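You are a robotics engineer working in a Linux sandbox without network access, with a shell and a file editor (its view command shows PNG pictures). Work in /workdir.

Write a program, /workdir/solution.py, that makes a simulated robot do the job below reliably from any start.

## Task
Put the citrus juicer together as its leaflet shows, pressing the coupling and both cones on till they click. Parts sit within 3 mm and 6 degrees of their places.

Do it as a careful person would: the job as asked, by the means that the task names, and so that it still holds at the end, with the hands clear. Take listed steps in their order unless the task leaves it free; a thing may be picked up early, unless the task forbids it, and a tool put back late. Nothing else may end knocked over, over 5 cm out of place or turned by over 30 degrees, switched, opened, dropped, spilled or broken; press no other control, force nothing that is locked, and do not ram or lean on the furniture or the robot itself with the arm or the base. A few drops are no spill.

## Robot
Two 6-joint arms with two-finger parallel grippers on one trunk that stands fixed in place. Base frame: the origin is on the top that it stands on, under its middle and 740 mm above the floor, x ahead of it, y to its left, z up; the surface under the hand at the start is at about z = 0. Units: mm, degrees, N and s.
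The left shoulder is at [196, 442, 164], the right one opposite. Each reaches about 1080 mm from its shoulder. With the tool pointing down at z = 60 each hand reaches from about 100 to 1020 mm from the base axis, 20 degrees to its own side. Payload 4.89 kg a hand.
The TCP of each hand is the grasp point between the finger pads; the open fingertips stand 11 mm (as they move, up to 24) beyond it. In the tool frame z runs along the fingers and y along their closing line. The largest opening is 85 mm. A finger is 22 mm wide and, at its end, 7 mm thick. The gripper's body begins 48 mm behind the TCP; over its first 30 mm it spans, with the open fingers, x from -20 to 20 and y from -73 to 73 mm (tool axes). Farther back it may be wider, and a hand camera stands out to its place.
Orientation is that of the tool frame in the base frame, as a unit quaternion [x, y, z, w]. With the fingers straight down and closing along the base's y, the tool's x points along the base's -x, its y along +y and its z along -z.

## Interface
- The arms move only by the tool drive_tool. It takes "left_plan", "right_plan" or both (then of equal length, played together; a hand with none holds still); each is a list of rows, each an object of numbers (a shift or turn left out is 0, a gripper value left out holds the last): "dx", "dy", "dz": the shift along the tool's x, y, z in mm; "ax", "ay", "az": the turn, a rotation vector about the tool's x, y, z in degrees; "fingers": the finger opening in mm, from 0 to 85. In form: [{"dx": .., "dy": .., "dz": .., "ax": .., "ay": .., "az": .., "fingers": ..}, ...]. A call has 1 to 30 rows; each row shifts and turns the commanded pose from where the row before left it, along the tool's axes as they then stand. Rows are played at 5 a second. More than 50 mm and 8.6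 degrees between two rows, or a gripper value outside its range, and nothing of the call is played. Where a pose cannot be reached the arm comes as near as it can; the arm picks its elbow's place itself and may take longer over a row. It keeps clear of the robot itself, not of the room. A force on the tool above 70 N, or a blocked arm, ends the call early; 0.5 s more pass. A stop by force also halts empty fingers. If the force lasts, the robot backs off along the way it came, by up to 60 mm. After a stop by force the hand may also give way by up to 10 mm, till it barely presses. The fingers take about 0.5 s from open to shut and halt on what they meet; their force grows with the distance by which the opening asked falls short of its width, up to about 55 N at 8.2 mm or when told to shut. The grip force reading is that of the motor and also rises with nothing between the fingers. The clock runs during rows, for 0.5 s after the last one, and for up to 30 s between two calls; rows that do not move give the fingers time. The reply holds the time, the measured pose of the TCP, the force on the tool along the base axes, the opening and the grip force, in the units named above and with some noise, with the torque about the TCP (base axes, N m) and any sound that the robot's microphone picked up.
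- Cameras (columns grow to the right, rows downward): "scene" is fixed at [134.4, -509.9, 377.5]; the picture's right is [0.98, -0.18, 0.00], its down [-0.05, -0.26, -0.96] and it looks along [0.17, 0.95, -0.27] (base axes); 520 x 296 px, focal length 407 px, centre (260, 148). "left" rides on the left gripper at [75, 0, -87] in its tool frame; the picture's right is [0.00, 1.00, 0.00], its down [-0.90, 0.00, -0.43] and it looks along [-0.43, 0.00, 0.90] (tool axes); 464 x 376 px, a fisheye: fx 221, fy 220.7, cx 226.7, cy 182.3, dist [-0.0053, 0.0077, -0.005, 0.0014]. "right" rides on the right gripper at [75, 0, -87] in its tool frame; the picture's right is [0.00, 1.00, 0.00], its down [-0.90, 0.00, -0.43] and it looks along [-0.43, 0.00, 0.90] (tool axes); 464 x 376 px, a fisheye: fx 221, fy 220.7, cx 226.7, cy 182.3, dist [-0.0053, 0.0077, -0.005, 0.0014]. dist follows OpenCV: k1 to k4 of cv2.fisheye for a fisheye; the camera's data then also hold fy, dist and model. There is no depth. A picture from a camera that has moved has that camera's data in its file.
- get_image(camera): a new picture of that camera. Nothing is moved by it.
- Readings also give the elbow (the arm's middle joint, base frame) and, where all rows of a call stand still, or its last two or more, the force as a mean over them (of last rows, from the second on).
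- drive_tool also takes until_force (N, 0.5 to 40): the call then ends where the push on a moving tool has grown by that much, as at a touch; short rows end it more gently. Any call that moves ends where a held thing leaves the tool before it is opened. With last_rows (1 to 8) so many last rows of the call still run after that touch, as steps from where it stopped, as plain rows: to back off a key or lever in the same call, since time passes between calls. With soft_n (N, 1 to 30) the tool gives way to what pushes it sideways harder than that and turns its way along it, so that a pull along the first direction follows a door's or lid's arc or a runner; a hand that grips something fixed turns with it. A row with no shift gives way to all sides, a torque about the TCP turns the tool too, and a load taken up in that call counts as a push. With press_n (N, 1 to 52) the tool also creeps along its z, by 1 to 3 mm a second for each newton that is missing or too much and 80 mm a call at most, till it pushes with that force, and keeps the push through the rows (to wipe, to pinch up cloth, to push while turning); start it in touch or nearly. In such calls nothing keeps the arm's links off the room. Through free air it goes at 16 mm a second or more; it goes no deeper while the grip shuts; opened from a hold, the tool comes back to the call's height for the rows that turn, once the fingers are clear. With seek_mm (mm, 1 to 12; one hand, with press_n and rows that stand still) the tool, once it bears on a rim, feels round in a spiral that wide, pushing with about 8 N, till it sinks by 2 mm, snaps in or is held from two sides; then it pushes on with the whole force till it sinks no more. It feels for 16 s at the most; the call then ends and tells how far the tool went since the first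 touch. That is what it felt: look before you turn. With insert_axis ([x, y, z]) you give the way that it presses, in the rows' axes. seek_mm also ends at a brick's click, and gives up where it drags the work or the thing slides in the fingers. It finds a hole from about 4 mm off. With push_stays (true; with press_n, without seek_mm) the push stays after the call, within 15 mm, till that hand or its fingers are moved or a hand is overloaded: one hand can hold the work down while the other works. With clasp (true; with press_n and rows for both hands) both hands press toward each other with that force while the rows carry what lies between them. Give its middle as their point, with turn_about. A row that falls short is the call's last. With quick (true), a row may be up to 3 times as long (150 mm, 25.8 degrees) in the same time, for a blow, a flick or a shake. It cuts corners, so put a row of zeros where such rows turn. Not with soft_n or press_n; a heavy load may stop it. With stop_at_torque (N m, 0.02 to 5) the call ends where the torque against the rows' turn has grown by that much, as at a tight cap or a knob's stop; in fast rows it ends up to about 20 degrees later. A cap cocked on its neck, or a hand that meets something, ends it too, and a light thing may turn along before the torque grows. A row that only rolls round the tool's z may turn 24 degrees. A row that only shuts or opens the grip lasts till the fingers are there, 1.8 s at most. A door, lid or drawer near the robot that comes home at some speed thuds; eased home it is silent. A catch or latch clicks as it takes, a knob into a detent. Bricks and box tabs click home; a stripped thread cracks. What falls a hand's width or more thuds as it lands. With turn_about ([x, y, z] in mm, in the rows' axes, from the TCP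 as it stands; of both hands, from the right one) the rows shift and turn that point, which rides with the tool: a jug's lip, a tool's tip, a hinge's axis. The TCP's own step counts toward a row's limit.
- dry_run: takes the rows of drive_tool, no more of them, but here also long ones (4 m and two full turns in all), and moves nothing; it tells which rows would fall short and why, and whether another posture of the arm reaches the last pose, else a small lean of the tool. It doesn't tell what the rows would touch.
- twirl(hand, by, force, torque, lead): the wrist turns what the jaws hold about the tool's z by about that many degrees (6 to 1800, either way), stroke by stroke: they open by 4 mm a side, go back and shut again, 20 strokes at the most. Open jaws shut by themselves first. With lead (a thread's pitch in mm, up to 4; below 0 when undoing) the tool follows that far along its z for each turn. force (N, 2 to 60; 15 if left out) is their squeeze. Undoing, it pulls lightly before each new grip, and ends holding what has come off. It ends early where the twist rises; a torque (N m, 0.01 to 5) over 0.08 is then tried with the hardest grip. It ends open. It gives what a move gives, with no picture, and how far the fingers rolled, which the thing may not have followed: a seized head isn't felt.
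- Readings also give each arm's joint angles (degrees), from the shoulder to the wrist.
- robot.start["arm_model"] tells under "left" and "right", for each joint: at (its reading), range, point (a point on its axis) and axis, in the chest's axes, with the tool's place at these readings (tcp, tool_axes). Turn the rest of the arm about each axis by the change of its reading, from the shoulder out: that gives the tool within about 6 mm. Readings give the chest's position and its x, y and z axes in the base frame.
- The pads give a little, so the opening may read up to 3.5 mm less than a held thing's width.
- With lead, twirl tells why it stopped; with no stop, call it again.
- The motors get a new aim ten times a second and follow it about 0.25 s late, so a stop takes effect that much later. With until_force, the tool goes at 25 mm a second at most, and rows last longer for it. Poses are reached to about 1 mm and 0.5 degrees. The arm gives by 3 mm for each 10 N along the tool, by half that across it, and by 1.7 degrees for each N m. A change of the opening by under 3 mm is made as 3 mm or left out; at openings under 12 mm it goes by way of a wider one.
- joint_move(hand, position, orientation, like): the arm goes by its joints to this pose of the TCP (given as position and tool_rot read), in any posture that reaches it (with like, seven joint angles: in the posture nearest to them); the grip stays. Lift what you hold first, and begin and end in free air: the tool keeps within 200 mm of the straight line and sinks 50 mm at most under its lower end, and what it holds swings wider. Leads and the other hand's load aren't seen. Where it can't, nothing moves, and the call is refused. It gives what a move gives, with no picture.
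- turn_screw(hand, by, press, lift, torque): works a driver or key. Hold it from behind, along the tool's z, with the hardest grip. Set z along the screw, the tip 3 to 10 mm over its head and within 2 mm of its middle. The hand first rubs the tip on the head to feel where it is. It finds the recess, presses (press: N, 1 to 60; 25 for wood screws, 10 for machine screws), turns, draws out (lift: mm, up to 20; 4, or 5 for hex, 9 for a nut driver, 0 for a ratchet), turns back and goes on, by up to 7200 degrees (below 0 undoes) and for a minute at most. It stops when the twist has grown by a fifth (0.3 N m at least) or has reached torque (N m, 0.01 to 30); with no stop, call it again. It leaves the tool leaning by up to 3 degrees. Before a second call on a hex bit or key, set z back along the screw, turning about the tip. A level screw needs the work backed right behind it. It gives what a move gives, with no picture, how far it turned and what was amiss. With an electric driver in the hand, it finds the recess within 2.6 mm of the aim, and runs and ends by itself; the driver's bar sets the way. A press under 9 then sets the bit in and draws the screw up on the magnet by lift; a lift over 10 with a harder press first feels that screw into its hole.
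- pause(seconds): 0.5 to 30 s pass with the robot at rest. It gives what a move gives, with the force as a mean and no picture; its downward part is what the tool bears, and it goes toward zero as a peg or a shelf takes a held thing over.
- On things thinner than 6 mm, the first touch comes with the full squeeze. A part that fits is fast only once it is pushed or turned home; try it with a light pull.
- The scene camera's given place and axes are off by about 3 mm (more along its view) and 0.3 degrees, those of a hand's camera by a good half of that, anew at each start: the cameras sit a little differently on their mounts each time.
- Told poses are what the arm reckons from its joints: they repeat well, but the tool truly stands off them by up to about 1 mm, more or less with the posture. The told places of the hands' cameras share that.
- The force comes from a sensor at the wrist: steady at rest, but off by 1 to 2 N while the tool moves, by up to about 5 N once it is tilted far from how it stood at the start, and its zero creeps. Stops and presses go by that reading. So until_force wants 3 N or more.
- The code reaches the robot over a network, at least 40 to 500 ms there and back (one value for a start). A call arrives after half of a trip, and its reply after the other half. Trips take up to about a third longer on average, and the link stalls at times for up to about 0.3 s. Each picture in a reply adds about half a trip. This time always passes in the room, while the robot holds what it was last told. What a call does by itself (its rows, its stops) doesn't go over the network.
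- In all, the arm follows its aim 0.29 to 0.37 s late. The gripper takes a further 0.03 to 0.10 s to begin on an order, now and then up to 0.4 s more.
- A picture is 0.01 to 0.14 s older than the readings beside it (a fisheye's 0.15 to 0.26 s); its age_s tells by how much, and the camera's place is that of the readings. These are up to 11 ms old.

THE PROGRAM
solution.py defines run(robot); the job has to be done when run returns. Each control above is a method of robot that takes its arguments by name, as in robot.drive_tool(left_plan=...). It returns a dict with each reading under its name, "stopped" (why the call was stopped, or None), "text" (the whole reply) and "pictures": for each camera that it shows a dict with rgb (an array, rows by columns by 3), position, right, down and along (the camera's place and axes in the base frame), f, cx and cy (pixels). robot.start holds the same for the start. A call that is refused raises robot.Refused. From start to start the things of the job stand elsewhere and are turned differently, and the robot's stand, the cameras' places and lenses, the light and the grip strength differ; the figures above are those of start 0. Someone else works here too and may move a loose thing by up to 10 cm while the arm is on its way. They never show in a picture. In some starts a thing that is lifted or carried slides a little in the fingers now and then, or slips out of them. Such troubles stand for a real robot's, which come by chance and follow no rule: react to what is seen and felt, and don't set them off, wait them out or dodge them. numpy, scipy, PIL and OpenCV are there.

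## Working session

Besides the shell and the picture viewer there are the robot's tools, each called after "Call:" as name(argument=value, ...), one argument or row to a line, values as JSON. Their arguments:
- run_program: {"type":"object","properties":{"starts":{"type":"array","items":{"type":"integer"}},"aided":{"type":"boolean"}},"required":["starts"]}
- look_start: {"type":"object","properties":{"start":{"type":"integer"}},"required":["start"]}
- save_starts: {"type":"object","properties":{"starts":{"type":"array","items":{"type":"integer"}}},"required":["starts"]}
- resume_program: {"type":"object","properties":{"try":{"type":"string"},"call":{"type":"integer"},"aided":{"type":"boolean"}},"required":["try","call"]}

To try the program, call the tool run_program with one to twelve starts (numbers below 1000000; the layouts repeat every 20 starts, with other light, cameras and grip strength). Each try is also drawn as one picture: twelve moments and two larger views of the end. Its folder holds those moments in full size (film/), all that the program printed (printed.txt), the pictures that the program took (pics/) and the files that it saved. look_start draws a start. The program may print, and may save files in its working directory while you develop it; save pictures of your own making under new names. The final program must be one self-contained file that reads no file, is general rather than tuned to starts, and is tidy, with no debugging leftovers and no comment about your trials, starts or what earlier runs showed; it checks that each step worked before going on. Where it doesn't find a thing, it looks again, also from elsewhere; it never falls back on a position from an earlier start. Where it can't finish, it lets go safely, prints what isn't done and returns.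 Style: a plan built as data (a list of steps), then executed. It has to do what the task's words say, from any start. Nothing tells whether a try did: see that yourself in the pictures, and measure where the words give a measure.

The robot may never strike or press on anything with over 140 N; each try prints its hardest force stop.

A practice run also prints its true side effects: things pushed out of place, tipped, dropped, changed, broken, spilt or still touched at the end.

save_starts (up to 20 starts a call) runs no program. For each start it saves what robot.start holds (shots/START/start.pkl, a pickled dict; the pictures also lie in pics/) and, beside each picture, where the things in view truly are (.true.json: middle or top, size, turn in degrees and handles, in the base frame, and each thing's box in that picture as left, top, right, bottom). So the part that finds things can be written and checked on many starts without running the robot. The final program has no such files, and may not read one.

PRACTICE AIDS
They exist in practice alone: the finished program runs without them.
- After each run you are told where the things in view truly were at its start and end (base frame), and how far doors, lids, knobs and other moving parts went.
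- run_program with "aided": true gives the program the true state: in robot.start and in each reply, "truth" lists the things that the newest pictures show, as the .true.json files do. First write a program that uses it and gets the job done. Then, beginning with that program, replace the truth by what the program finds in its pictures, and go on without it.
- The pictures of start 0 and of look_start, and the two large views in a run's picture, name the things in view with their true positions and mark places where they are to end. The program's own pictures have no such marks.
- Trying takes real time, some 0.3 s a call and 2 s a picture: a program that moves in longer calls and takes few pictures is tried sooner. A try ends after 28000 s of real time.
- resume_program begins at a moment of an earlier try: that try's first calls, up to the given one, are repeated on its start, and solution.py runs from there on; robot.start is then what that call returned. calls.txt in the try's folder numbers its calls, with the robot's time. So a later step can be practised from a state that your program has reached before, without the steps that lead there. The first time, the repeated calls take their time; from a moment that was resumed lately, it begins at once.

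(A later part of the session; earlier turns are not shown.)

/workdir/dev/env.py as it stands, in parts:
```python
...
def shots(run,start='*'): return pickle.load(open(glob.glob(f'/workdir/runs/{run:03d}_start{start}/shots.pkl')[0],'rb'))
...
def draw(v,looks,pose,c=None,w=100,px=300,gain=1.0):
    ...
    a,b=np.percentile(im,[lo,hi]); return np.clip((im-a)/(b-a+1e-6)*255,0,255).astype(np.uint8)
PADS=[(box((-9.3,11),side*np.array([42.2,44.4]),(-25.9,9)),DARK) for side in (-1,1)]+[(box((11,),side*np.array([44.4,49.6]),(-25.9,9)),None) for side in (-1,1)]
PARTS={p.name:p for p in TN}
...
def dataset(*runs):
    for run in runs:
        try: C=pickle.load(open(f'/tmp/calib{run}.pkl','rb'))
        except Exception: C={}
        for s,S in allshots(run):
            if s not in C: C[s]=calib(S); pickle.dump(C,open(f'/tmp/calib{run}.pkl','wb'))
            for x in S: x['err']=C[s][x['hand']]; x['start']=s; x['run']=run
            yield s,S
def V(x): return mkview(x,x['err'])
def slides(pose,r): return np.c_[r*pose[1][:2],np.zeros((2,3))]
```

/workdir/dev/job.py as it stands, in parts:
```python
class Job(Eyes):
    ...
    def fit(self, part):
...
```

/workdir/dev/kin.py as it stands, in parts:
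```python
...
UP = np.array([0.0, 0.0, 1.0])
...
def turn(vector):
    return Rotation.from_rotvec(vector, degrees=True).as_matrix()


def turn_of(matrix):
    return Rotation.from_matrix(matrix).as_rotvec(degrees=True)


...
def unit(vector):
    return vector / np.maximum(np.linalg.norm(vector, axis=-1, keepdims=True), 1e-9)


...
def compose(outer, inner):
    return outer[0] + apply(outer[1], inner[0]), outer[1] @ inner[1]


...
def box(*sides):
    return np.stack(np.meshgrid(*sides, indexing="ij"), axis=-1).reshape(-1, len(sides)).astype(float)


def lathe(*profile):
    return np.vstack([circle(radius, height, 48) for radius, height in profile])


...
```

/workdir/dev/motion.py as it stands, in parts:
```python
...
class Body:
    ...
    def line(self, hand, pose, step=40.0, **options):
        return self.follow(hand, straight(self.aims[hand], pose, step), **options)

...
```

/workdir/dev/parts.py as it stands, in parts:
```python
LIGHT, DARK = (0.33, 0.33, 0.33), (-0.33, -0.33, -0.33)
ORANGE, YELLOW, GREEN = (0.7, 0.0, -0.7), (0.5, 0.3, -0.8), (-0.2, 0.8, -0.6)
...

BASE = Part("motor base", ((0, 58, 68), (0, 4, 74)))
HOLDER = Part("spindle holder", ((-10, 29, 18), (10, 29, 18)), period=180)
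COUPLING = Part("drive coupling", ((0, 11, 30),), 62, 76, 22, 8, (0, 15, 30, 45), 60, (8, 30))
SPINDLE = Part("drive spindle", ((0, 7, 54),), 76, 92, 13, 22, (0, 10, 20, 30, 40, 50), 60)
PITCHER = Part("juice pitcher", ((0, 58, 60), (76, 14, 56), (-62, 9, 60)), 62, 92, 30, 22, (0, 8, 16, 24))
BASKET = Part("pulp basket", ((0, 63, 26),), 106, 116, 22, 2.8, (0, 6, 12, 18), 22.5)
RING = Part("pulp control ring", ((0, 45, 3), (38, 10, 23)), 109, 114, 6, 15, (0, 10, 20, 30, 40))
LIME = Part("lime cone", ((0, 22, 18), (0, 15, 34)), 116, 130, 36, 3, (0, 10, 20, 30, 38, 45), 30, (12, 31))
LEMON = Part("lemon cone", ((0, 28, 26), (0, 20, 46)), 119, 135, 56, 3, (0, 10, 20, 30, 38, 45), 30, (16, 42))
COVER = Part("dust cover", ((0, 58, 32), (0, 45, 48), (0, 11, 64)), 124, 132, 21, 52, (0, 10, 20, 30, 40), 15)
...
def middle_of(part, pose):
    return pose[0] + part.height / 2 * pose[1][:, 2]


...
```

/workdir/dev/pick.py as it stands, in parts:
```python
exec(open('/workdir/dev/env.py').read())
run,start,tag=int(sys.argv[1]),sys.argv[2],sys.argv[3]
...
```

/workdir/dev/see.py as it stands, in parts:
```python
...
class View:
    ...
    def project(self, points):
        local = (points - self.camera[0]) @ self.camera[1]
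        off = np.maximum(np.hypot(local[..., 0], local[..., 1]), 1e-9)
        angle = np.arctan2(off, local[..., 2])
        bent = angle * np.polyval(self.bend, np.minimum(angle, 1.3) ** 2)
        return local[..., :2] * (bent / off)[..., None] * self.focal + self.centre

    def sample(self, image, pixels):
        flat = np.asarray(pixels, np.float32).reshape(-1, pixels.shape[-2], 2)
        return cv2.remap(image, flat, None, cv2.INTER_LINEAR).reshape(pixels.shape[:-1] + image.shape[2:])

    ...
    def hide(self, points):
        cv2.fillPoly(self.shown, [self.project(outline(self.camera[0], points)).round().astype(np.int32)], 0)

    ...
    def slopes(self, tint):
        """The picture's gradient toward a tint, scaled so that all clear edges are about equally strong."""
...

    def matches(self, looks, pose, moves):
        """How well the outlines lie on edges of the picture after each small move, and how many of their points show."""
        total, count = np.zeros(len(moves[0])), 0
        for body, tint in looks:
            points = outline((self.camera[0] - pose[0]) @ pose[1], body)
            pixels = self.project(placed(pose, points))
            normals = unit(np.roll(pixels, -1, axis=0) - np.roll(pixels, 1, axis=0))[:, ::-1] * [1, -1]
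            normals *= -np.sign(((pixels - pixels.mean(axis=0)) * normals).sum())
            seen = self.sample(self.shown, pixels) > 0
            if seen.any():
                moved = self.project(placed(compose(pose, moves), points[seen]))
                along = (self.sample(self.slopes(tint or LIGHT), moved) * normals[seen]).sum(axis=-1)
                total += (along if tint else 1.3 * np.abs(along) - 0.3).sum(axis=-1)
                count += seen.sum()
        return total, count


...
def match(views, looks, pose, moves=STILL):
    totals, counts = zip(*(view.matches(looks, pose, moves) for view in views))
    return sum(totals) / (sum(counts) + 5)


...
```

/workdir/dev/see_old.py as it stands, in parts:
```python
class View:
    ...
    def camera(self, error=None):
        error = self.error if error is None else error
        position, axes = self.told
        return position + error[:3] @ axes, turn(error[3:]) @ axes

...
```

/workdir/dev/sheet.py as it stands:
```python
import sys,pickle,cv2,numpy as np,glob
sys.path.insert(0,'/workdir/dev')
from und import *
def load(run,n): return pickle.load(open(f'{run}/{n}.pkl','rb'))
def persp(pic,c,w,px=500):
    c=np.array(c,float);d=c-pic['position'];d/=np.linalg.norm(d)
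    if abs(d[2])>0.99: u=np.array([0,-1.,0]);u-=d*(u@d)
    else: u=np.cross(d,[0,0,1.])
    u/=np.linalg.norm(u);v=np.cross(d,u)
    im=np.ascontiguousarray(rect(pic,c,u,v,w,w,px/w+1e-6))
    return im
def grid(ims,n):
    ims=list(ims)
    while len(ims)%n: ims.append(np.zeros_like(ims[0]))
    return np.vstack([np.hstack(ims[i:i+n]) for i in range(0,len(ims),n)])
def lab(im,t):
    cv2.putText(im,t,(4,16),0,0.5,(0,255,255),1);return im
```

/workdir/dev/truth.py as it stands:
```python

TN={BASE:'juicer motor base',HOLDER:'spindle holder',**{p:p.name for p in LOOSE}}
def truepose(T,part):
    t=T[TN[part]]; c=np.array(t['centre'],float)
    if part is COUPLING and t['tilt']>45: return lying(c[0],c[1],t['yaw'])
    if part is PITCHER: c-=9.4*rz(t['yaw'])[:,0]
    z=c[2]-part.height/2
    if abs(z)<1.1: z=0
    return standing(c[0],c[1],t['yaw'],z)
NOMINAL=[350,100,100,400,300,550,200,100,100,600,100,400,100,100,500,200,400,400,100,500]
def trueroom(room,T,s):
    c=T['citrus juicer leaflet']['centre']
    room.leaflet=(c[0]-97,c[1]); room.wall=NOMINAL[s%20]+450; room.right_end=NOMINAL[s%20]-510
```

View /workdir/v/a.png

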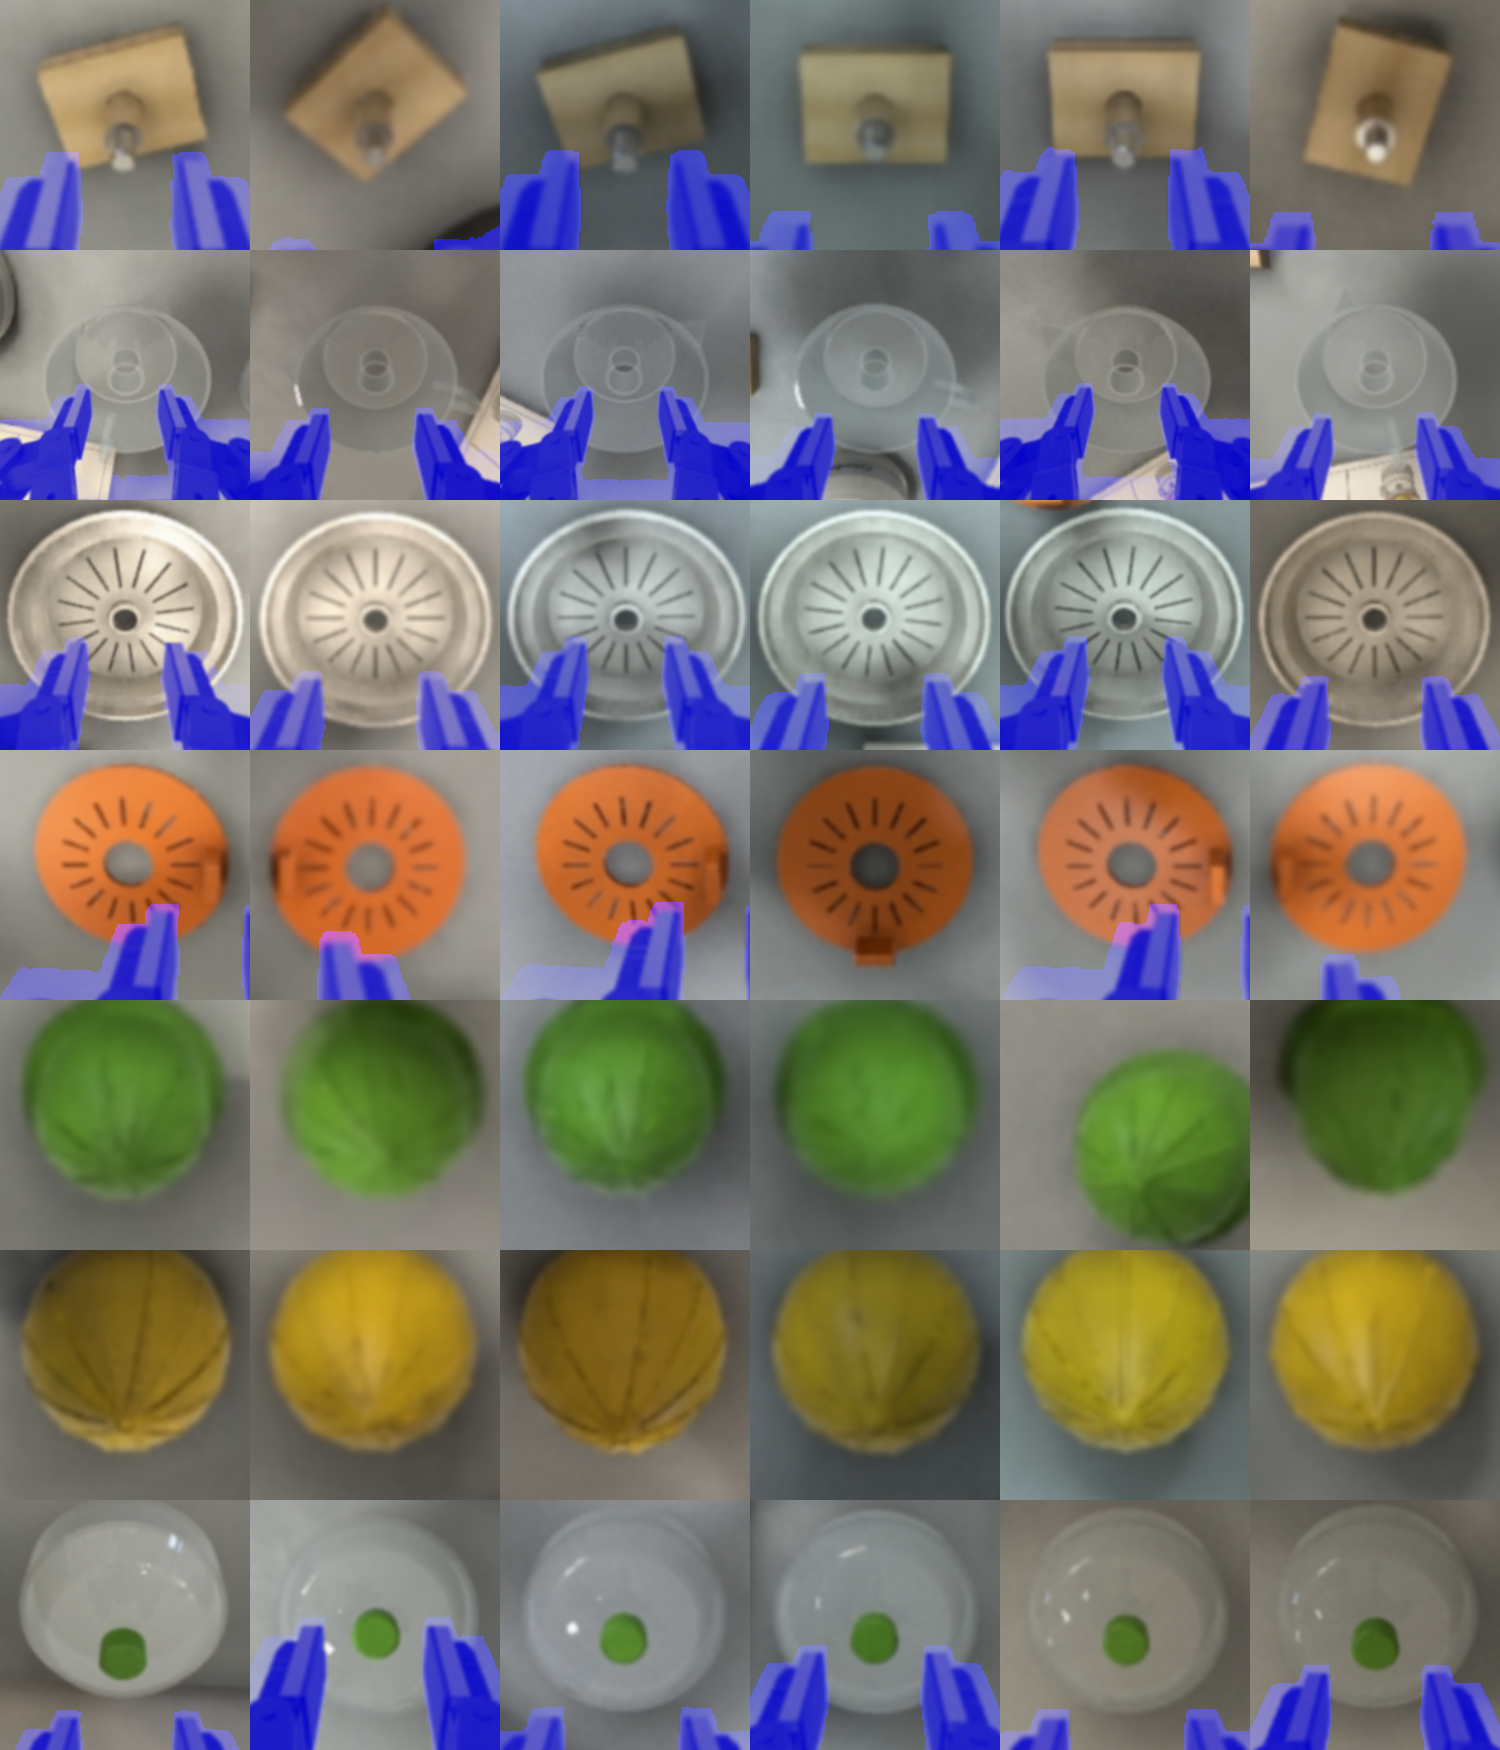

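```bash
cd /workdir && cat > dev/tune.py <<'E'
exec(open('/workdir/dev/env.py').read())
def mk(spec): return [((lathe(*s) if isinstance(s,list) else s),t) for s,t in spec]
def report(X,p,looks,r=8,yaw=0,quiet=False,jit=4,name=None):
    rng=np.random.default_rng(0); R=[]
    for x in X:
        v=x.get('view') or V(x); x['view']=v; t=x.get('true') or truepose(x['truth'],p); x['true']=t
        p0=t[0]+[*rng.uniform(-jit,jit,2),0],t[1]
        sp=slides(p0,r)
        if yaw: sp=np.vstack([sp,[0,0,0,*(yaw*p0[1][2])]]); p0=compose(p0,(np.zeros(3),turn(rng.uniform(-yaw,yaw)/2*p0[1][2])))
        q,sc=fit([v],looks,p0,sp,UP*p.height/2); x['fit']=q
        d=middle_of(p,q)-middle_of(p,t); a=unit(v.tool[1][:,1]*[1,1,0])
        R.append([d@np.cross(a,UP)*-1,d@a,turn_of(q[1]@t[1].T)[2],sc])
    R=np.array(R); e=np.hypot(R[:,0],R[:,1])
    if not quiet: print((name or p.name).ljust(18),len(R),'mean',R.mean(0).round(2),'std',R.std(0).round(2),'max %.1f %.1f'%(e.max(),np.abs(R[:,2]).max()),'min score %.2f'%R[:,3].min(),flush=True)
    return R
def tune(X,p,spec,rounds=2,yaw=0,step=1.0):
    for it in range(rounds):
        report(X,p,mk(spec),yaw=yaw,r=4,jit=1)
        for k,(s,t) in enumerate(spec):
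            if not isinstance(s,list): continue
            def sc(s): 
                L=mk([(s,t)]); return np.mean([match([x['view']],L,x['fit'])[0] for x in X])
            best=sc(s)
            for st in (step,step/2,step/4):
                for i in range(len(s)):
                    for j in (0,1):
                        for sg in (1,-1):
                            while True:
                                c=[list(q) for q in s]; c[i][j]=round(c[i][j]+sg*st*(1,2)[j],2); b=sc(c)
                                if b>best+0.002: best,s=b,c
                                else: break
            spec[k]=(s,t)
            if it==rounds-1: print('   ',s,t,'%.2f'%best)
    return report(X,p,mk(spec),yaw=yaw)
def table(D,p):
    return [dict(x) for x in D if x['tag']=='locate' and x['part']==(SPINDLE if p is HOLDER else p).name and x['part'] not in x['fitted'] and TN[p] in x['seen'] and not (x['start'] in (26,28) and x['part'] in ('pulp basket','lime cone')) and x['start'] not in (29,)]
def sheet(X,p,looks,w=None,n=12):
    X=X[::max(1,len(X)//n)][:n]
    cv2.imwrite('/workdir/v/a.png',grid([lab(draw(x['view'],looks,x['fit'],middle_of(p,x['fit']),w or 2.4*p.radius),str(x['start'])) for x in X],6))
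E
cat > /tmp/a.py <<'E'
exec(open('/workdir/dev/tune.py').read())
D=[x for s,S in dataset(20,21) for x in S if x['tag']=='locate']
tune(table(D,BASKET),BASKET,[([(62.4,25.5)],LIGHT),([(59.5,25.5)],DARK),([(51.8,18.2)],DARK),([(46.7,2.3)],LIGHT),([(7.2,6)],DARK)])
tune(table(D,PITCHER),PITCHER,[([(58.5,59.5)],LIGHT),([(55.5,59.5)],DARK),([(48.5,3.4)],LIGHT),([(15,39.5)],LIGHT),([(12,39.5)],DARK)])
tune(table(D,RING),RING,[([(44.7,0),(44.7,3)],ORANGE),([(11.4,1.5)],tuple(-np.array(ORANGE)))])
tune(table(D,LIME),LIME,[([(21.8,0),(21.8,2),(16.8,18),(10.8,27),(1.8,34)],GREEN)])
tune(table(D,LEMON),LEMON,[([(28,0),(27.3,13),(22.3,26),(14.3,38),(2,46)],YELLOW)])
tune(table(D,COVER),COVER,[([(10.7,49),(10.7,64)],GREEN),([(58,0),(58,20),(45,42)],LIGHT)])
for t in (ORANGE,LIGHT):
    report(table(D,HOLDER),HOLDER,[(box((-28,28),(-22,22),(0,18) if t is ORANGE else (18,)),t)],yaw=8)
report(table(D,HOLDER),HOLDER,[(box((-28,28),(-22,22),(0,18)),ORANGE),(box((-28,28),(-22,22),(18,)),None)],yaw=8)
X=[x for x in table(D,COUPLING) if x['start'] not in (22,31,3) and abs(x['truth']['drive coupling']['yaw']-shots(x['run'],x['start'])[0]['truth'].get('drive coupling',x['truth']['drive coupling'])['yaw'])<3]
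tune(X,COUPLING,[([(11,0),(11,30)],DARK)],yaw=10,rounds=1,step=0.5)
E
time python /tmp/a.py
```

```text
pulp basket        12 mean [0.59 0.   0.   0.48] std [0.58 0.56 0.   0.05] max 1.8 0.0 min score 0.40
pulp basket        12 mean [0.71 0.03 0.   0.55] std [0.68 0.65 0.   0.02] max 2.3 0.0 min score 0.52
    [[62.65, 26.0]] (0.33, 0.33, 0.33) 0.76
    [[59.5, 25.0]] (-0.33, -0.33, -0.33) 0.65
    [[51.3, 17.2]] (-0.33, -0.33, -0.33) 0.36
    [[44.7, 4.3]] (0.33, 0.33, 0.33) 0.30
    [[6.7, 7.5]] (-0.33, -0.33, -0.33) 0.64
pulp basket        12 mean [0.68 0.01 0.   0.55] std [0.64 0.64 0.   0.02] max 2.1 0.0 min score 0.52
juice pitcher      16 mean [0.82 0.31 0.   0.47] std [0.55 0.51 0.   0.04] max 2.1 0.0 min score 0.39
juice pitcher      16 mean [0.84 0.33 0.   0.52] std [0.48 0.54 0.   0.04] max 1.9 0.0 min score 0.45
    [[58.25, 59.5]] (0.33, 0.33, 0.33) 0.53
    [[54.75, 59.5]] (-0.33, -0.33, -0.33) 0.40
    [[48.25, 2.4]] (0.33, 0.33, 0.33) 0.53
    [[15.25, 39.0]] (0.33, 0.33, 0.33) 0.47
    [[11.75, 39.0]] (-0.33, -0.33, -0.33) 0.53
juice pitcher      16 mean [0.88 0.35 0.   0.52] std [0.52 0.53 0.   0.04] max 2.1 0.0 min score 0.45
pulp control ring  20 mean [1.15 0.05 0.   0.89] std [0.62 0.52 0.   0.01] max 2.6 0.0 min score 0.86
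pulp control ring  20 mean [1.16 0.04 0.   0.89] std [0.6  0.51 0.   0.01] max 2.6 0.0 min score 0.86
    [(44.7, 0), (44.7, 3)] (0.7, 0.0, -0.7) 0.88
    [[11.15, 1.5]] (np.float64(-0.7), np.float64(-0.0), np.float64(0.7)) 0.79
pulp control ring  20 mean [1.15 0.04 0.   0.89] std [0.62 0.54 0.   0.01] max 2.6 0.0 min score 0.86
lime cone          10 mean [ 0.5  -0.03  0.    0.79] std [0.49 0.76 0.   0.03] max 1.5 0.0 min score 0.74
lime cone          10 mean [ 0.59 -0.05  0.    0.82] std [0.47 0.77 0.   0.01] max 1.7 0.0 min score 0.79
    [[21.3, 0], [21.8, 2], [15.8, 18], [10.8, 27], [1.8, 34]] (-0.2, 0.8, -0.6) 0.82
lime cone          10 mean [ 0.59 -0.01  0.    0.82] std [0.51 0.72 0.   0.01] max 1.8 0.0 min score 0.79
lemon cone         14 mean [ 0.32 -0.04  0.    0.83] std [0.38 0.53 0.   0.03] max 1.2 0.0 min score 0.76
lemon cone         14 mean [ 0.29 -0.04  0.    0.84] std [0.4  0.55 0.   0.02] max 1.2 0.0 min score 0.78
    [[28, 1.0], [27.3, 13], [21.8, 26], [13.3, 38], [2, 46]] (0.5, 0.3, -0.8) 0.84
lemon cone         14 mean [ 0.29 -0.02  0.    0.84] std [0.41 0.57 0.   0.02] max 1.2 0.0 min score 0.78
dust cover         15 mean [ 0.13 -0.17  0.    0.53] std [0.77 0.46 0.   0.09] max 1.6 0.0 min score 0.31
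dust cover         15 mean [-0.04 -0.01  0.    0.65] std [0.75 0.57 0.   0.1 ] max 1.6 0.0 min score 0.37
    [[10.45, 49], [9.7, 62.0]] (-0.2, 0.8, -0.6) 0.75
    [[58.5, -1.0], [56.0, 26.0], [46.0, 41.5]] (0.33, 0.33, 0.33) 0.58
dust cover         15 mean [-0.08  0.03  0.    0.65] std [0.79 0.64 0.   0.1 ] max 1.7 0.0 min score 0.39
spindle holder     18 mean [0.68 0.1  0.02 0.8 ] std [0.5  0.42 0.46 0.02] max 1.7 0.9 min score 0.75
spindle holder     18 mean [ 1.18  0.02 -0.    0.68] std [0.55 0.4  0.31 0.09] max 2.2 0.6 min score 0.46
spindle holder     18 mean [1.03 0.03 0.03 0.73] std [0.44 0.36 0.33 0.05] max 1.7 0.7 min score 0.63
drive coupling     28 mean [ 0.86 -0.04 -0.08  0.69] std [0.73 0.71 0.43 0.02] max 2.6 1.1 min score 0.65
    [[10.5, 0], [10.5, 30]] (-0.33, -0.33, -0.33) 0.73
drive coupling     28 mean [ 0.93 -0.09 -0.04  0.74] std [0.79 0.71 0.56 0.02] max 3.0 1.2 min score 0.69
real	0m9.517s
user	0m9.248s
sys	0m0.496s
```

```bash
cd /workdir && cat > /tmp/a.py <<'E'
exec(open('/workdir/dev/tune.py').read())
D=[x for s,S in dataset(20,21) for x in S if x['tag']=='locate']
X=[dict(x) for x in D if x['part']=='motor base' and x['held'][0] in ('drive coupling','drive spindle')]+[dict(x) for x in D if x['part'] in ('drive coupling','drive spindle') and x['part'] in x['fitted']]
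spec=[([(57.8,5),(57.8,53),(53.8,67.5)],LIGHT),([(53.8,67.5)],LIGHT),([(50.1,67.4)],DARK),([(48.7,61.5)],LIGHT)]
tune(X,BASE,spec)
sheet(X,BASE,mk(spec),n=18)
looks={BASE:mk(spec),BASKET:mk([([(62.6,25.7)],LIGHT),([(59.5,25.5)],DARK),([(6.8,7.4)],DARK)]),RING:mk([([(44.7,0),(44.7,3)],ORANGE)]),HOLDER:[(box((-28,28),(-22,22),(0,18)),ORANGE)],COUPLING:mk([([(10.6,0),(10.6,30)],DARK)])}
A=[];b=[]
for p,L in looks.items():
    Y=X if p is BASE else table(D,p)
    if p is COUPLING: Y=[x for x in Y if x['start'] not in (22,31,3) and abs(x['truth']['drive coupling']['yaw']-shots(x['run'],x['start'])[0]['truth'].get('drive coupling',x['truth']['drive coupling'])['yaw'])<3]
    report(Y,p,L)
    for x in Y:
        v=x['view']; ray=middle_of(p,x['true'])-v.camera[0]
        J=(v.tool[1]-np.outer(ray,v.tool[1][2])/ray[2])[:2]
        A.append(np.c_[J,-ray[:2]/ray[2]]); b.append((x['fit'][0]-x['true'][0])[:2])
A=np.vstack(A); b=np.concatenate(b)
for n in (3,4):
    c=np.linalg.lstsq(A[:,:n],b,rcond=None)[0]; print(c.round(2),(A[:,:n]@c-b).std())
E
time python /tmp/a.py
```

```text
motor base         41 mean [0.41 0.03 0.   0.49] std [1.37 0.67 0.   0.14] max 5.1 0.0 min score -0.01
motor base         41 mean [0.67 0.12 0.   0.56] std [0.85 0.86 0.   0.15] max 4.2 0.0 min score 0.02
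    [[58.3, 5], [56.8, 55.0], [54.3, 67.5]] (0.33, 0.33, 0.33) 0.63
    [[54.3, 67.5]] (0.33, 0.33, 0.33) 0.61
    [[50.1, 66.4]] (-0.33, -0.33, -0.33) 0.59
    [[45.45, 64.5]] (0.33, 0.33, 0.33) 0.42
motor base         41 mean [0.53 0.14 0.   0.59] std [0.87 0.9  0.   0.15] max 4.7 0.0 min score 0.05
motor base         41 mean [0.53 0.14 0.   0.59] std [0.87 0.9  0.   0.15] max 4.7 0.0 min score 0.05
pulp basket        12 mean [0.73 0.07 0.   0.74] std [0.56 0.48 0.   0.03] max 1.9 0.0 min score 0.70
pulp control ring  20 mean [1.18 0.05 0.   0.88] std [0.65 0.51 0.   0.02] max 2.6 0.0 min score 0.84
spindle holder     18 mean [0.69 0.09 0.   0.8 ] std [0.53 0.39 0.   0.02] max 1.8 0.0 min score 0.74
drive coupling     28 mean [ 0.91 -0.1   0.    0.73] std [0.82 0.68 0.   0.02] max 3.2 0.0 min score 0.69
[0.33 0.03 1.28] 0.7091740134288103
[0.34 0.03 1.26 0.03] 0.7091598704444141
real	0m6.924s
user	0m6.592s
sys	0m0.531s
```

View /workdir/v/a.png

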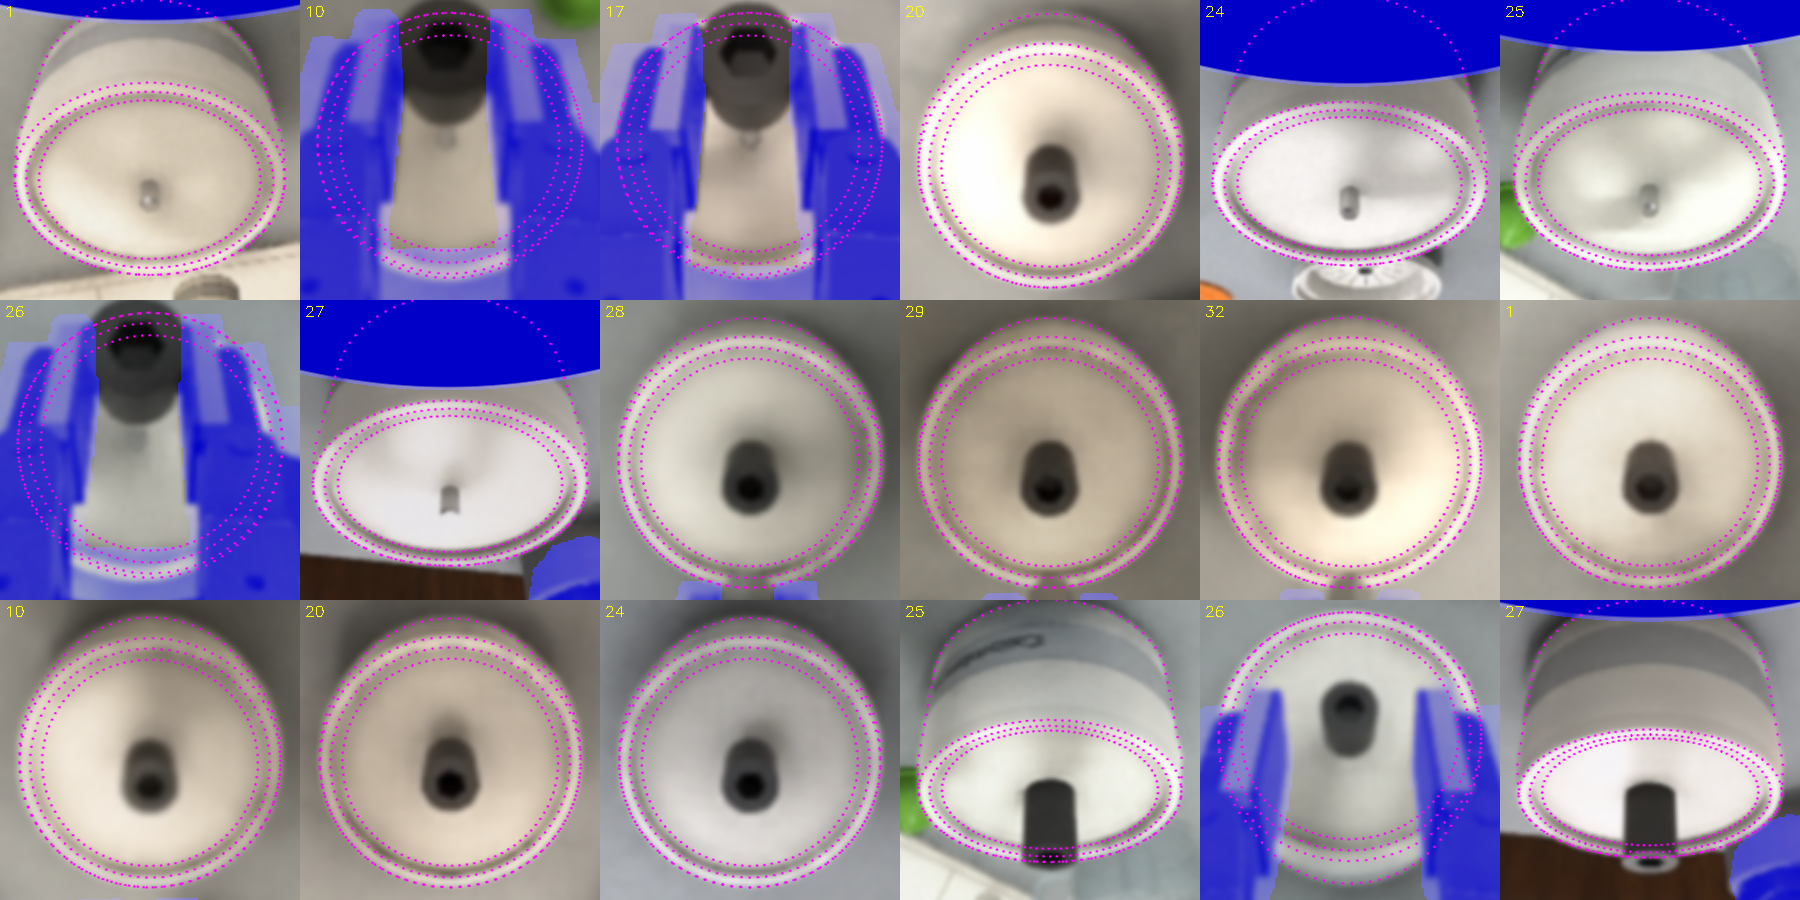

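```bash
cd /workdir && python - <<'E'
s=open('/workdir/dev/env.py').read()
s=s.replace("(box((-9.3,11),side*np.array([42.2,44.4]),(-25.9,9)),DARK)","(box((-9.6,10.7),side*np.array([42.2,44.4]),(-27.2,7.7)),DARK)").replace("box((11,),side*np.array([44.4,49.6]),(-25.9,9))","box((10.7,),side*np.array([44.4,49.6]),(-27.2,7.7))")
open('/workdir/dev/env.py','w').write(s)
s=open('/workdir/dev/see.py').read()
s=s.replace('''    def matches(self''','''    def from_above(self, image, xs, ys, height=0.0):
        """The image as it would lie on a level plane, and how much each cell of that plane counts."""
        points = box(xs, ys, [height]).reshape(len(xs), len(ys), 3)
        pixels = self.project(points)
        steep = (self.camera[0][2] - height) / np.linalg.norm(points - self.camera[0], axis=-1)
        return self.sample(image, pixels), np.float32(self.sample(self.shown, pixels) * np.maximum(steep - 0.45, 0))

    def tones(self):
        """The picture in shares of the bench's own colour, which takes the light and the camera's cast out of it."""
        if "tones" not in self.fields:
            colours, weights = self.from_above(self.rgb, np.arange(120, 500, 10), self.camera[0][1] + np.arange(-400, 400, 10))
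            self.fields["tones"] = self.rgb / np.median(colours[weights >= 0.5 * weights.max()] + 1, axis=0)
        return self.fields["tones"]

    def likeness(self, colour):
        """How much each pixel is of a colour (ranges of hue, saturation and brightness), or lies on an edge."""
        if colour is None:
            return np.linalg.norm(self.slopes(LIGHT), axis=-1)
        values = cv2.cvtColor(self.tones(), cv2.COLOR_RGB2HSV)
        low, high = np.float32(colour).T
        return np.clip(0.5 + np.minimum(values - low, high - values) / np.float32([10, 0.08, 0.2]), 0, 1).min(axis=-1)

    def matches(self''')
s+='''

CELL = 3.0


def sightings(views, spot, xs, ys, level, count=4):
    """The likeliest places of a spot (colour, radius, height) above a level: a disc of the colour, or a ring of edges."""
    colour, radius, height = spot
    offsets = CELL * np.arange(-int(radius / CELL) - 6, int(radius / CELL) + 7)
    distance = np.hypot(offsets, offsets[:, None])
    inside = np.abs(distance - radius) < 3 if colour is None else distance < radius
    around = (np.abs(distance - radius - 11) < 5)
    means = []
    flat = [view.from_above(view.likeness(colour), xs, ys, level + height) for view in views]
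    for zone in (inside, around):
        kernel = np.float32(zone / zone.sum())
        total = cv2.filter2D(sum(cue * weight for cue, weight in flat), -1, kernel)
        means.append(total / (cv2.filter2D(sum(weight for _, weight in flat), -1, kernel) + 0.02))
    score = means[0] - means[1]
    peaks = np.argwhere(score >= cv2.dilate(score, np.ones((15, 15))))
    peaks = sorted(peaks, key=lambda peak: -score[tuple(peak)])[:count]
    return [(xs[i], ys[j], score[i, j]) for i, j in peaks]


def bench_edge(views):
    """Where the dark joint between the bench and the wall on the left runs, if it shows."""
    xs, ys = np.arange(130, 560, CELL), np.arange(400, 1300, CELL)
    total, count = np.zeros((2, len(ys)))
    for view in views:
        light, weight = view.from_above(view.tones().mean(axis=-1), xs, ys)
        weight = cv2.erode(weight, np.ones((1, 11)))
        dip = np.minimum(np.roll(light, 4, axis=1), np.roll(light, -4, axis=1)) - light
        total += (weight * np.clip(dip / 0.06, -1, 1)).sum(axis=0)
        count += weight.sum(axis=0)
    score = total / (count + 3)
    return ys[score.argmax()], score, count


def leaflet_place(views, edge):
    """The front edge and the middle of the white leaflet that stands behind the parts."""
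    xs, ys = np.arange(420, 640, CELL), np.arange(edge - 800, edge, CELL)
    flat = [view.from_above(view.tones().min(axis=-1), xs, ys) for view in views]
    light = sum(cue * weight for cue, weight in flat) / (sum(weight for _, weight in flat) + 1e-6)
    step = np.clip(np.roll(light, -2, axis=0) - np.roll(light, 2, axis=0), 0, 0.3) / 0.3
    step = cv2.dilate(step, np.ones((3, 1)))[3:-3]
    along = np.abs(CELL * np.arange(-85, 86))
    score = ndimage.correlate1d(step, np.where(along < 210, 1.0, -1.0) / (420 / CELL), axis=1, mode="constant")
    i, j = np.unravel_index(score.argmax(), score.shape)
    return xs[i + 3], ys[j], score[i, j]
'''
open('/workdir/dev/see.py','w').write(s)
E
rm -f /tmp/calib*.pkl; cat > /tmp/a.py <<'E'
exec(open('/workdir/dev/tune.py').read())
for s,S in dataset(9,10,11,21):
    X=[x for x in S if x['tag']=='survey']; Vs=[V(x) for x in X]; T=X[-1]['truth']; e=NOMINAL[s%20]+440
    o=''
    for n in range(3,len(Vs)+1):
        y,sc,cnt=bench_edge(Vs[:n]); ys=np.arange(400,1300,3.); near=np.abs(ys-e)<15
        o+=f" [{e-Vs[n-1].camera[0][1]:.0f}: {sc[near].max():.2f} {sc[~near].max():.2f}]"
    f,m,q=leaflet_place(Vs,y); c=T['citrus juicer leaflet']['centre']
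    print(s,y-e,o,'| %.0f %.0f %.2f'%(f-c[0]+97,m-c[1],q))
E
time python /tmp/a.py
```

```text
0 6.0  [709: 0.21 0.00] [538: 0.55 0.00] [369: 0.60 0.00] [198: 0.63 -0.01] | 0 0 0.97
5 7.0  [911: 0.00 0.00] [740: 0.18 0.00] [572: 0.69 0.00] [400: 0.88 -0.03] [231: 0.93 -0.03] [112: 0.95 -0.02] | -3 1 0.97
9 2.0  [960: 0.00 0.00] [788: 0.00 0.00] [619: 0.73 0.00] [449: 0.91 -0.02] [279: 0.95 -0.02] [159: 0.97 -0.02] | -4 -1 0.97
1 4.0  [460: 0.26 0.00] [289: 0.58 0.00] | 0 1 0.96
10 1.0  [460: 0.44 0.00] [288: 0.58 0.00] | -3 -5 0.95
11 7.0  [761: 0.10 0.00] [590: 0.79 0.00] [420: 0.93 0.00] [252: 0.95 -0.02] | -4 1 0.97
2 1.0  [458: 0.63 0.00] [289: 0.74 0.00] | 0 -2 0.93
3 1.0  [761: 0.11 0.00] [588: 0.79 0.00] [419: 0.93 0.00] [250: 0.96 -0.01] | -4 0 0.97
4 2.0  [660: 0.58 0.00] [489: 0.85 0.00] [319: 0.93 0.00] [149: 0.96 -0.02] | -3 -1 0.97
6 -3.0  [558: 0.75 0.00] [386: 0.90 0.00] [217: 0.87 0.00] | -3 -3 0.95
7 -2.0  [461: 0.36 0.00] [290: 0.66 0.00] | -2 0 0.97
8 1.0  [459: 0.52 0.00] [287: 0.67 0.00] | 0 4 0.95
12 1.0  [460: 0.49 0.00] [288: 0.51 0.00] | 2 -5 0.94
13 1.0  [460: 0.63 0.00] [289: 0.80 0.00] | -3 1 0.95
14 3.0  [860: 0.00 0.00] [690: 0.27 0.00] [519: 0.81 0.00] [349: 0.92 -0.01] [180: 0.93 -0.04] | 3 6 0.96
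15 0.0  [560: 0.80 0.00] [388: 0.46 0.00] [219: 0.70 0.00] | 0 -1 0.97
16 7.0  [760: 0.13 0.00] [589: 0.56 0.00] [419: 0.83 0.00] [250: 0.91 -0.02] | 1 2 0.96
17 4.0  [759: 0.18 0.00] [590: 0.81 0.00] [419: 0.93 0.00] [249: 0.96 -0.02] | 0 1 0.96
18 1.0  [459: 0.56 0.00] [287: 0.58 0.00] | -1 0 0.96
19 6.0  [859: 0.00 0.00] [687: 0.30 0.00] [520: 0.61 0.00] [350: 0.83 -0.03] [179: 0.83 -0.05] | 0 3 0.97
20 9.0  [712: 0.33 0.00] [540: 0.60 0.49] [370: 0.63 0.34] [200: 0.62 -0.01] | -3 3 0.98
22 1.0  [460: 0.50 0.00] [289: 0.71 0.00] | 0 -2 0.94
23 7.0  [759: 0.17 0.00] [588: 0.77 0.00] [417: 0.90 0.00] [248: 0.94 -0.04] [78: 0.94 -0.04] | -4 0 0.97
24 2.0  [658: 0.65 0.00] [488: 0.90 0.00] [318: 0.94 0.00] [147: 0.95 -0.03] | -3 -1 0.97
25 7.0  [911: 0.00 0.00] [740: 0.17 0.03] [569: 0.65 0.00] [400: 0.87 -0.01] [230: 0.93 -0.02] [110: 0.95 -0.07] | 0 1 0.97
26 3.0  [558: 0.80 0.00] [387: 0.82 0.00] [217: 0.89 0.00] | -3 0 0.96
27 1.0  [462: 0.66 0.00] [290: 0.57 0.00] | -2 3 0.96
28 1.0  [460: 0.55 0.00] [288: 0.45 0.00] | -3 1 0.96
29 2.0  [961: 0.00 0.00] [790: 0.00 0.00] [621: 0.80 0.00] [450: 0.93 -0.02] [280: 0.97 -0.04] [160: 0.98 -0.04] | -1 -1 0.97
31 4.0  [760: 0.16 0.00] [589: 0.76 0.00] [420: 0.91 0.00] [251: 0.90 -0.03] [80: 0.94 -0.05] | 2 -2 0.96
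32 4.0  [461: 0.64 0.00] [289: 0.74 0.00] | 2 4 0.95
37 4.0  [761: 0.20 0.00] [591: 0.80 0.00] [421: 0.87 0.00] [251: 0.93 -0.02] [81: 0.96 -0.01] | -3 -2 0.97
real	0m13.264s
user	0m12.940s
sys	0m0.644s
```

```bash
cd /workdir && cat > dev/looks.py <<'E'
NOT=lambda t:tuple(-c for c in t)
LOOKS={BASE:mk([([(58,5),(57.2,54),(54.2,67.5)],LIGHT),([(54.2,67.5)],LIGHT),([(50.1,67)],DARK)]),
 BASKET:mk([([(62.6,25.7)],LIGHT),([(59.5,25.5)],DARK),([(6.8,7.4)],DARK)]),
 PITCHER:mk([([(58.3,59.5)],LIGHT),([(54.8,59.5)],DARK),([(48.3,2.5)],LIGHT),([(15.2,39.3)],LIGHT),([(11.7,39.3)],DARK)]),
 RING:mk([([(44.7,0),(44.7,3)],ORANGE),([(11.2,1.5)],NOT(ORANGE))]),
 LIME:mk([([(21.5,0),(21.8,2),(16.2,18),(10.8,27),(1.8,34)],GREEN)]),
 LEMON:mk([([(28,0),(27.3,13),(22,26),(13.6,38),(2,46)],YELLOW)]),
 COVER:mk([([(10.5,49),(10.2,63.5)],GREEN),([(58.3,0),(56,26),(46,41.5)],LIGHT)]),
 HOLDER:[(box((-28,28),(-22,22),(0,18)),ORANGE),(box((-28,28),(-22,22),(18,)),None)],
 COUPLING:mk([([(10.6,0),(10.6,30)],DARK)])}
G=((75,135),(0.3,9),(-9,9))
SPOTS={RING:(((5,33),(0.2,9),(-9,9)),44,2),LEMON:(((38,64),(0.5,9),(-9,9)),27,14),LIME:(G,20,10),COVER:(G,11,58),HOLDER:(((22,58),(0.14,0.5),(0.5,9)),25,16),
 COUPLING:(((-99,999),(-9,0.45),(-9,0.65)),13,13),BASE:(((-99,999),(-9,0.2),(1.12,9)),53,66),BASKET:(None,61,25.5),PITCHER:(None,57,59.5)}
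E
cat > /tmp/a.py <<'E'
exec(open('/workdir/dev/tune.py').read()); exec(open('/workdir/dev/looks.py').read())
R={p:[] for p in SPOTS}
for s,S in dataset(9,10,11,21):
    X=[x for x in S if x['tag']=='survey']; Vs=[V(x) for x in X]; T=X[-1]['truth']
    e,sc,cnt=bench_edge(Vs)
    if s==20: print(np.arange(400,1300,3.)[bench_edge(Vs[:4])[1]>0.3])
    f,m,q=leaflet_place(Vs,e)
    for v in Vs: v.hide(np.array([[f-3+d,m+w,z] for w in (-216,216) for d,z in ((0,0),(140,268),(200,0))],float))
    xs,ys=np.arange(40,660,CELL),np.arange(e-935,e-10,CELL)
    for p,spot in SPOTS.items():
        c=middle_of(p,truepose(T,p))[:2]
        P=np.array(sightings(Vs,spot,xs,ys,0,6)); d=np.hypot(*(P[:,:2]-c).T)
        k=d.argmin(); fal=P[d>15][0]
        who=min(T,key=lambda n:np.hypot(*(np.array(T[n]['centre'][:2])-fal[:2])))
        R[p].append((s,k if d[k]<15 else -1,d[k],P[k,2],fal[2],who if np.hypot(*(np.array(T[who]['centre'][:2])-fal[:2]))<70 else str(fal[:2])))
for p,r in R.items():
    a=np.array([q[:5] for q in r]); w=np.argsort(a[:,3]-a[:,4])[:3]
    print(p.name.ljust(18),'ranks',np.bincount(a[:,1].astype(int)+1),'dist max %.1f'%a[:,2].max(),'score',np.percentile(a[:,3],[0,10,50]).round(2),'false',np.percentile(a[:,4],[50,100]).round(2),[(r[i][0],round(float(r[i][3]),2),round(float(r[i][4]),2),r[i][5]) for i in w])
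E
time python /tmp/a.py
```

```text
[799. 802. 805.]
pulp control ring  ranks [ 0 32] dist max 4.5 score [0.63 0.89 0.93] false [0.1  0.14] [(17, 0.63, 0.05, 'drive spindle'), (18, 0.71, 0.12, 'drive spindle'), (31, 0.87, 0.12, 'drive spindle')]
lemon cone         ranks [ 0 32] dist max 5.0 score [0.84 0.9  0.93] false [0. 0.] [(2, 0.84, 0.0, 'brass thumb nut'), (17, 0.89, 0.0, 'pulp control ring'), (27, 0.89, 0.0, '[ 64. 398.]')]
lime cone          ranks [ 0 32] dist max 5.0 score [0.88 0.91 0.93] false [0.29 0.49] [(13, 0.94, 0.49, '[610. 494.]'), (18, 0.9, 0.37, 'dust cover'), (28, 0.94, 0.36, 'dust cover')]
dust cover         ranks [ 0 32] dist max 5.1 score [0.71 0.85 0.9 ] false [0.27 0.5 ] [(10, 0.88, 0.5, 'lime cone'), (13, 0.71, 0.28, 'lime cone'), (28, 0.88, 0.44, 'lime cone')]
spindle holder     ranks [ 0 32] dist max 4.2 score [0.69 0.76 0.77] false [0.1  0.33] [(17, 0.69, 0.29, 'pulp control ring'), (7, 0.78, 0.33, 'pulp control ring'), (2, 0.77, 0.3, 'pulp control ring')]
drive coupling     ranks [ 0 32] dist max 5.4 score [0.62 0.66 0.83] false [0.56 0.65] [(37, 0.62, 0.57, '[613. 617.]'), (4, 0.66, 0.6, '[655. 518.]'), (0, 0.69, 0.61, '[658. 584.]')]
motor base         ranks [ 0 32] dist max 5.7 score [0.54 0.65 0.8 ] false [0.35 0.5 ] [(18, 0.54, 0.31, 'pulp basket'), (24, 0.64, 0.4, '[556. 134.]'), (4, 0.65, 0.39, '[556. 134.]')]
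pulp basket        ranks [5 3 4 5 8 2 5] dist max 375.5 score [0.13 0.14 0.15] false [0.19 0.28] [(3, 0.14, 0.28, '[658. 545.]'), (25, 0.13, 0.25, '[655. 383.]'), (19, 0.15, 0.25, '[607. 605.]')]
juice pitcher      ranks [ 4 12  6  1  7  2] dist max 166.6 score [0.12 0.15 0.18] false [0.19 0.34] [(16, 0.17, 0.34, '[613. 563.]'), (17, 0.16, 0.29, '[610. 569.]'), (6, 0.17, 0.3, '[613. 374.]')]
real	0m31.993s
user	0m31.721s
sys	0m0.789s
```

```bash
cd /workdir && python - <<'E'
s=open('/workdir/dev/see.py').read()
s=s.replace('''        """How much each pixel is of a colour (ranges of hue, saturation and brightness), or lies on an edge."""
        if colour is None:
            return np.linalg.norm(self.slopes(LIGHT), axis=-1)
''','''        """How much each pixel is of a colour (ranges of hue, saturation and brightness), or else of a light line."""
        if colour is None:
            level = np.sqrt(self.rgb.mean(axis=-1))
            ridge = level - cv2.GaussianBlur(level, (0, 0), 1.5)
            return np.tanh(ridge / (3 * np.median(np.abs(ridge[self.shown > 0]))))
''')
s=s.replace('''np.abs(distance - radius) < 3 if colour is None''','''np.abs(distance - radius) < 2 if colour is None''')
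s=s.replace('''around = (np.abs(distance - radius - 11) < 5)''','''around = np.abs(distance - radius - (7 if colour is None else 11)) < 4''')
open('/workdir/dev/see.py','w').write(s)
s=open('/tmp/a.py').read()
s=s.replace("R={p:[] for p in SPOTS}","SPOTS={BASKET:(None,60.5,25.5),PITCHER:(None,56.5,59.5),BASE:(None,52,67.5),COUPLING:SPOTS[COUPLING]}\nR={p:[] for p in SPOTS}").replace("660,CELL","625,CELL")
open('/tmp/a.py','w').write(s)
E
time python /tmp/a.py
```

```text
[799. 802. 805.]
pulp basket        ranks [ 0 32] dist max 4.5 score [1.15 1.18 1.34] false [0.71 0.98] [(12, 1.2, 0.98, '[622. 272.]'), (14, 1.32, 0.9, '[595. 392.]'), (31, 1.15, 0.71, '[547. 461.]')]
juice pitcher      ranks [ 2 19  2  2  0  4  3] dist max 482.0 score [0.48 0.51 0.73] false [0.69 1.14] [(14, 0.69, 1.14, '[574. 365.]'), (31, 0.5, 0.82, '[529. 521.]'), (18, 0.5, 0.8, '[562. 158.]')]
motor base         ranks [ 0 32] dist max 4.1 score [0.84 1.05 1.21] false [0.71 1.12] [(31, 0.84, 0.83, '[520. 506.]'), (14, 1.23, 1.12, '[565. 374.]'), (1, 0.88, 0.71, '[562. -28.]')]
drive coupling     ranks [ 0 32] dist max 5.4 score [0.62 0.66 0.84] false [0.55 0.7 ] [(20, 0.71, 0.7, '[622. 581.]'), (37, 0.62, 0.57, '[622. 614.]'), (19, 0.65, 0.55, '[40. 11.]')]
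real	0m15.340s
user	0m15.274s
sys	0m0.299s
```

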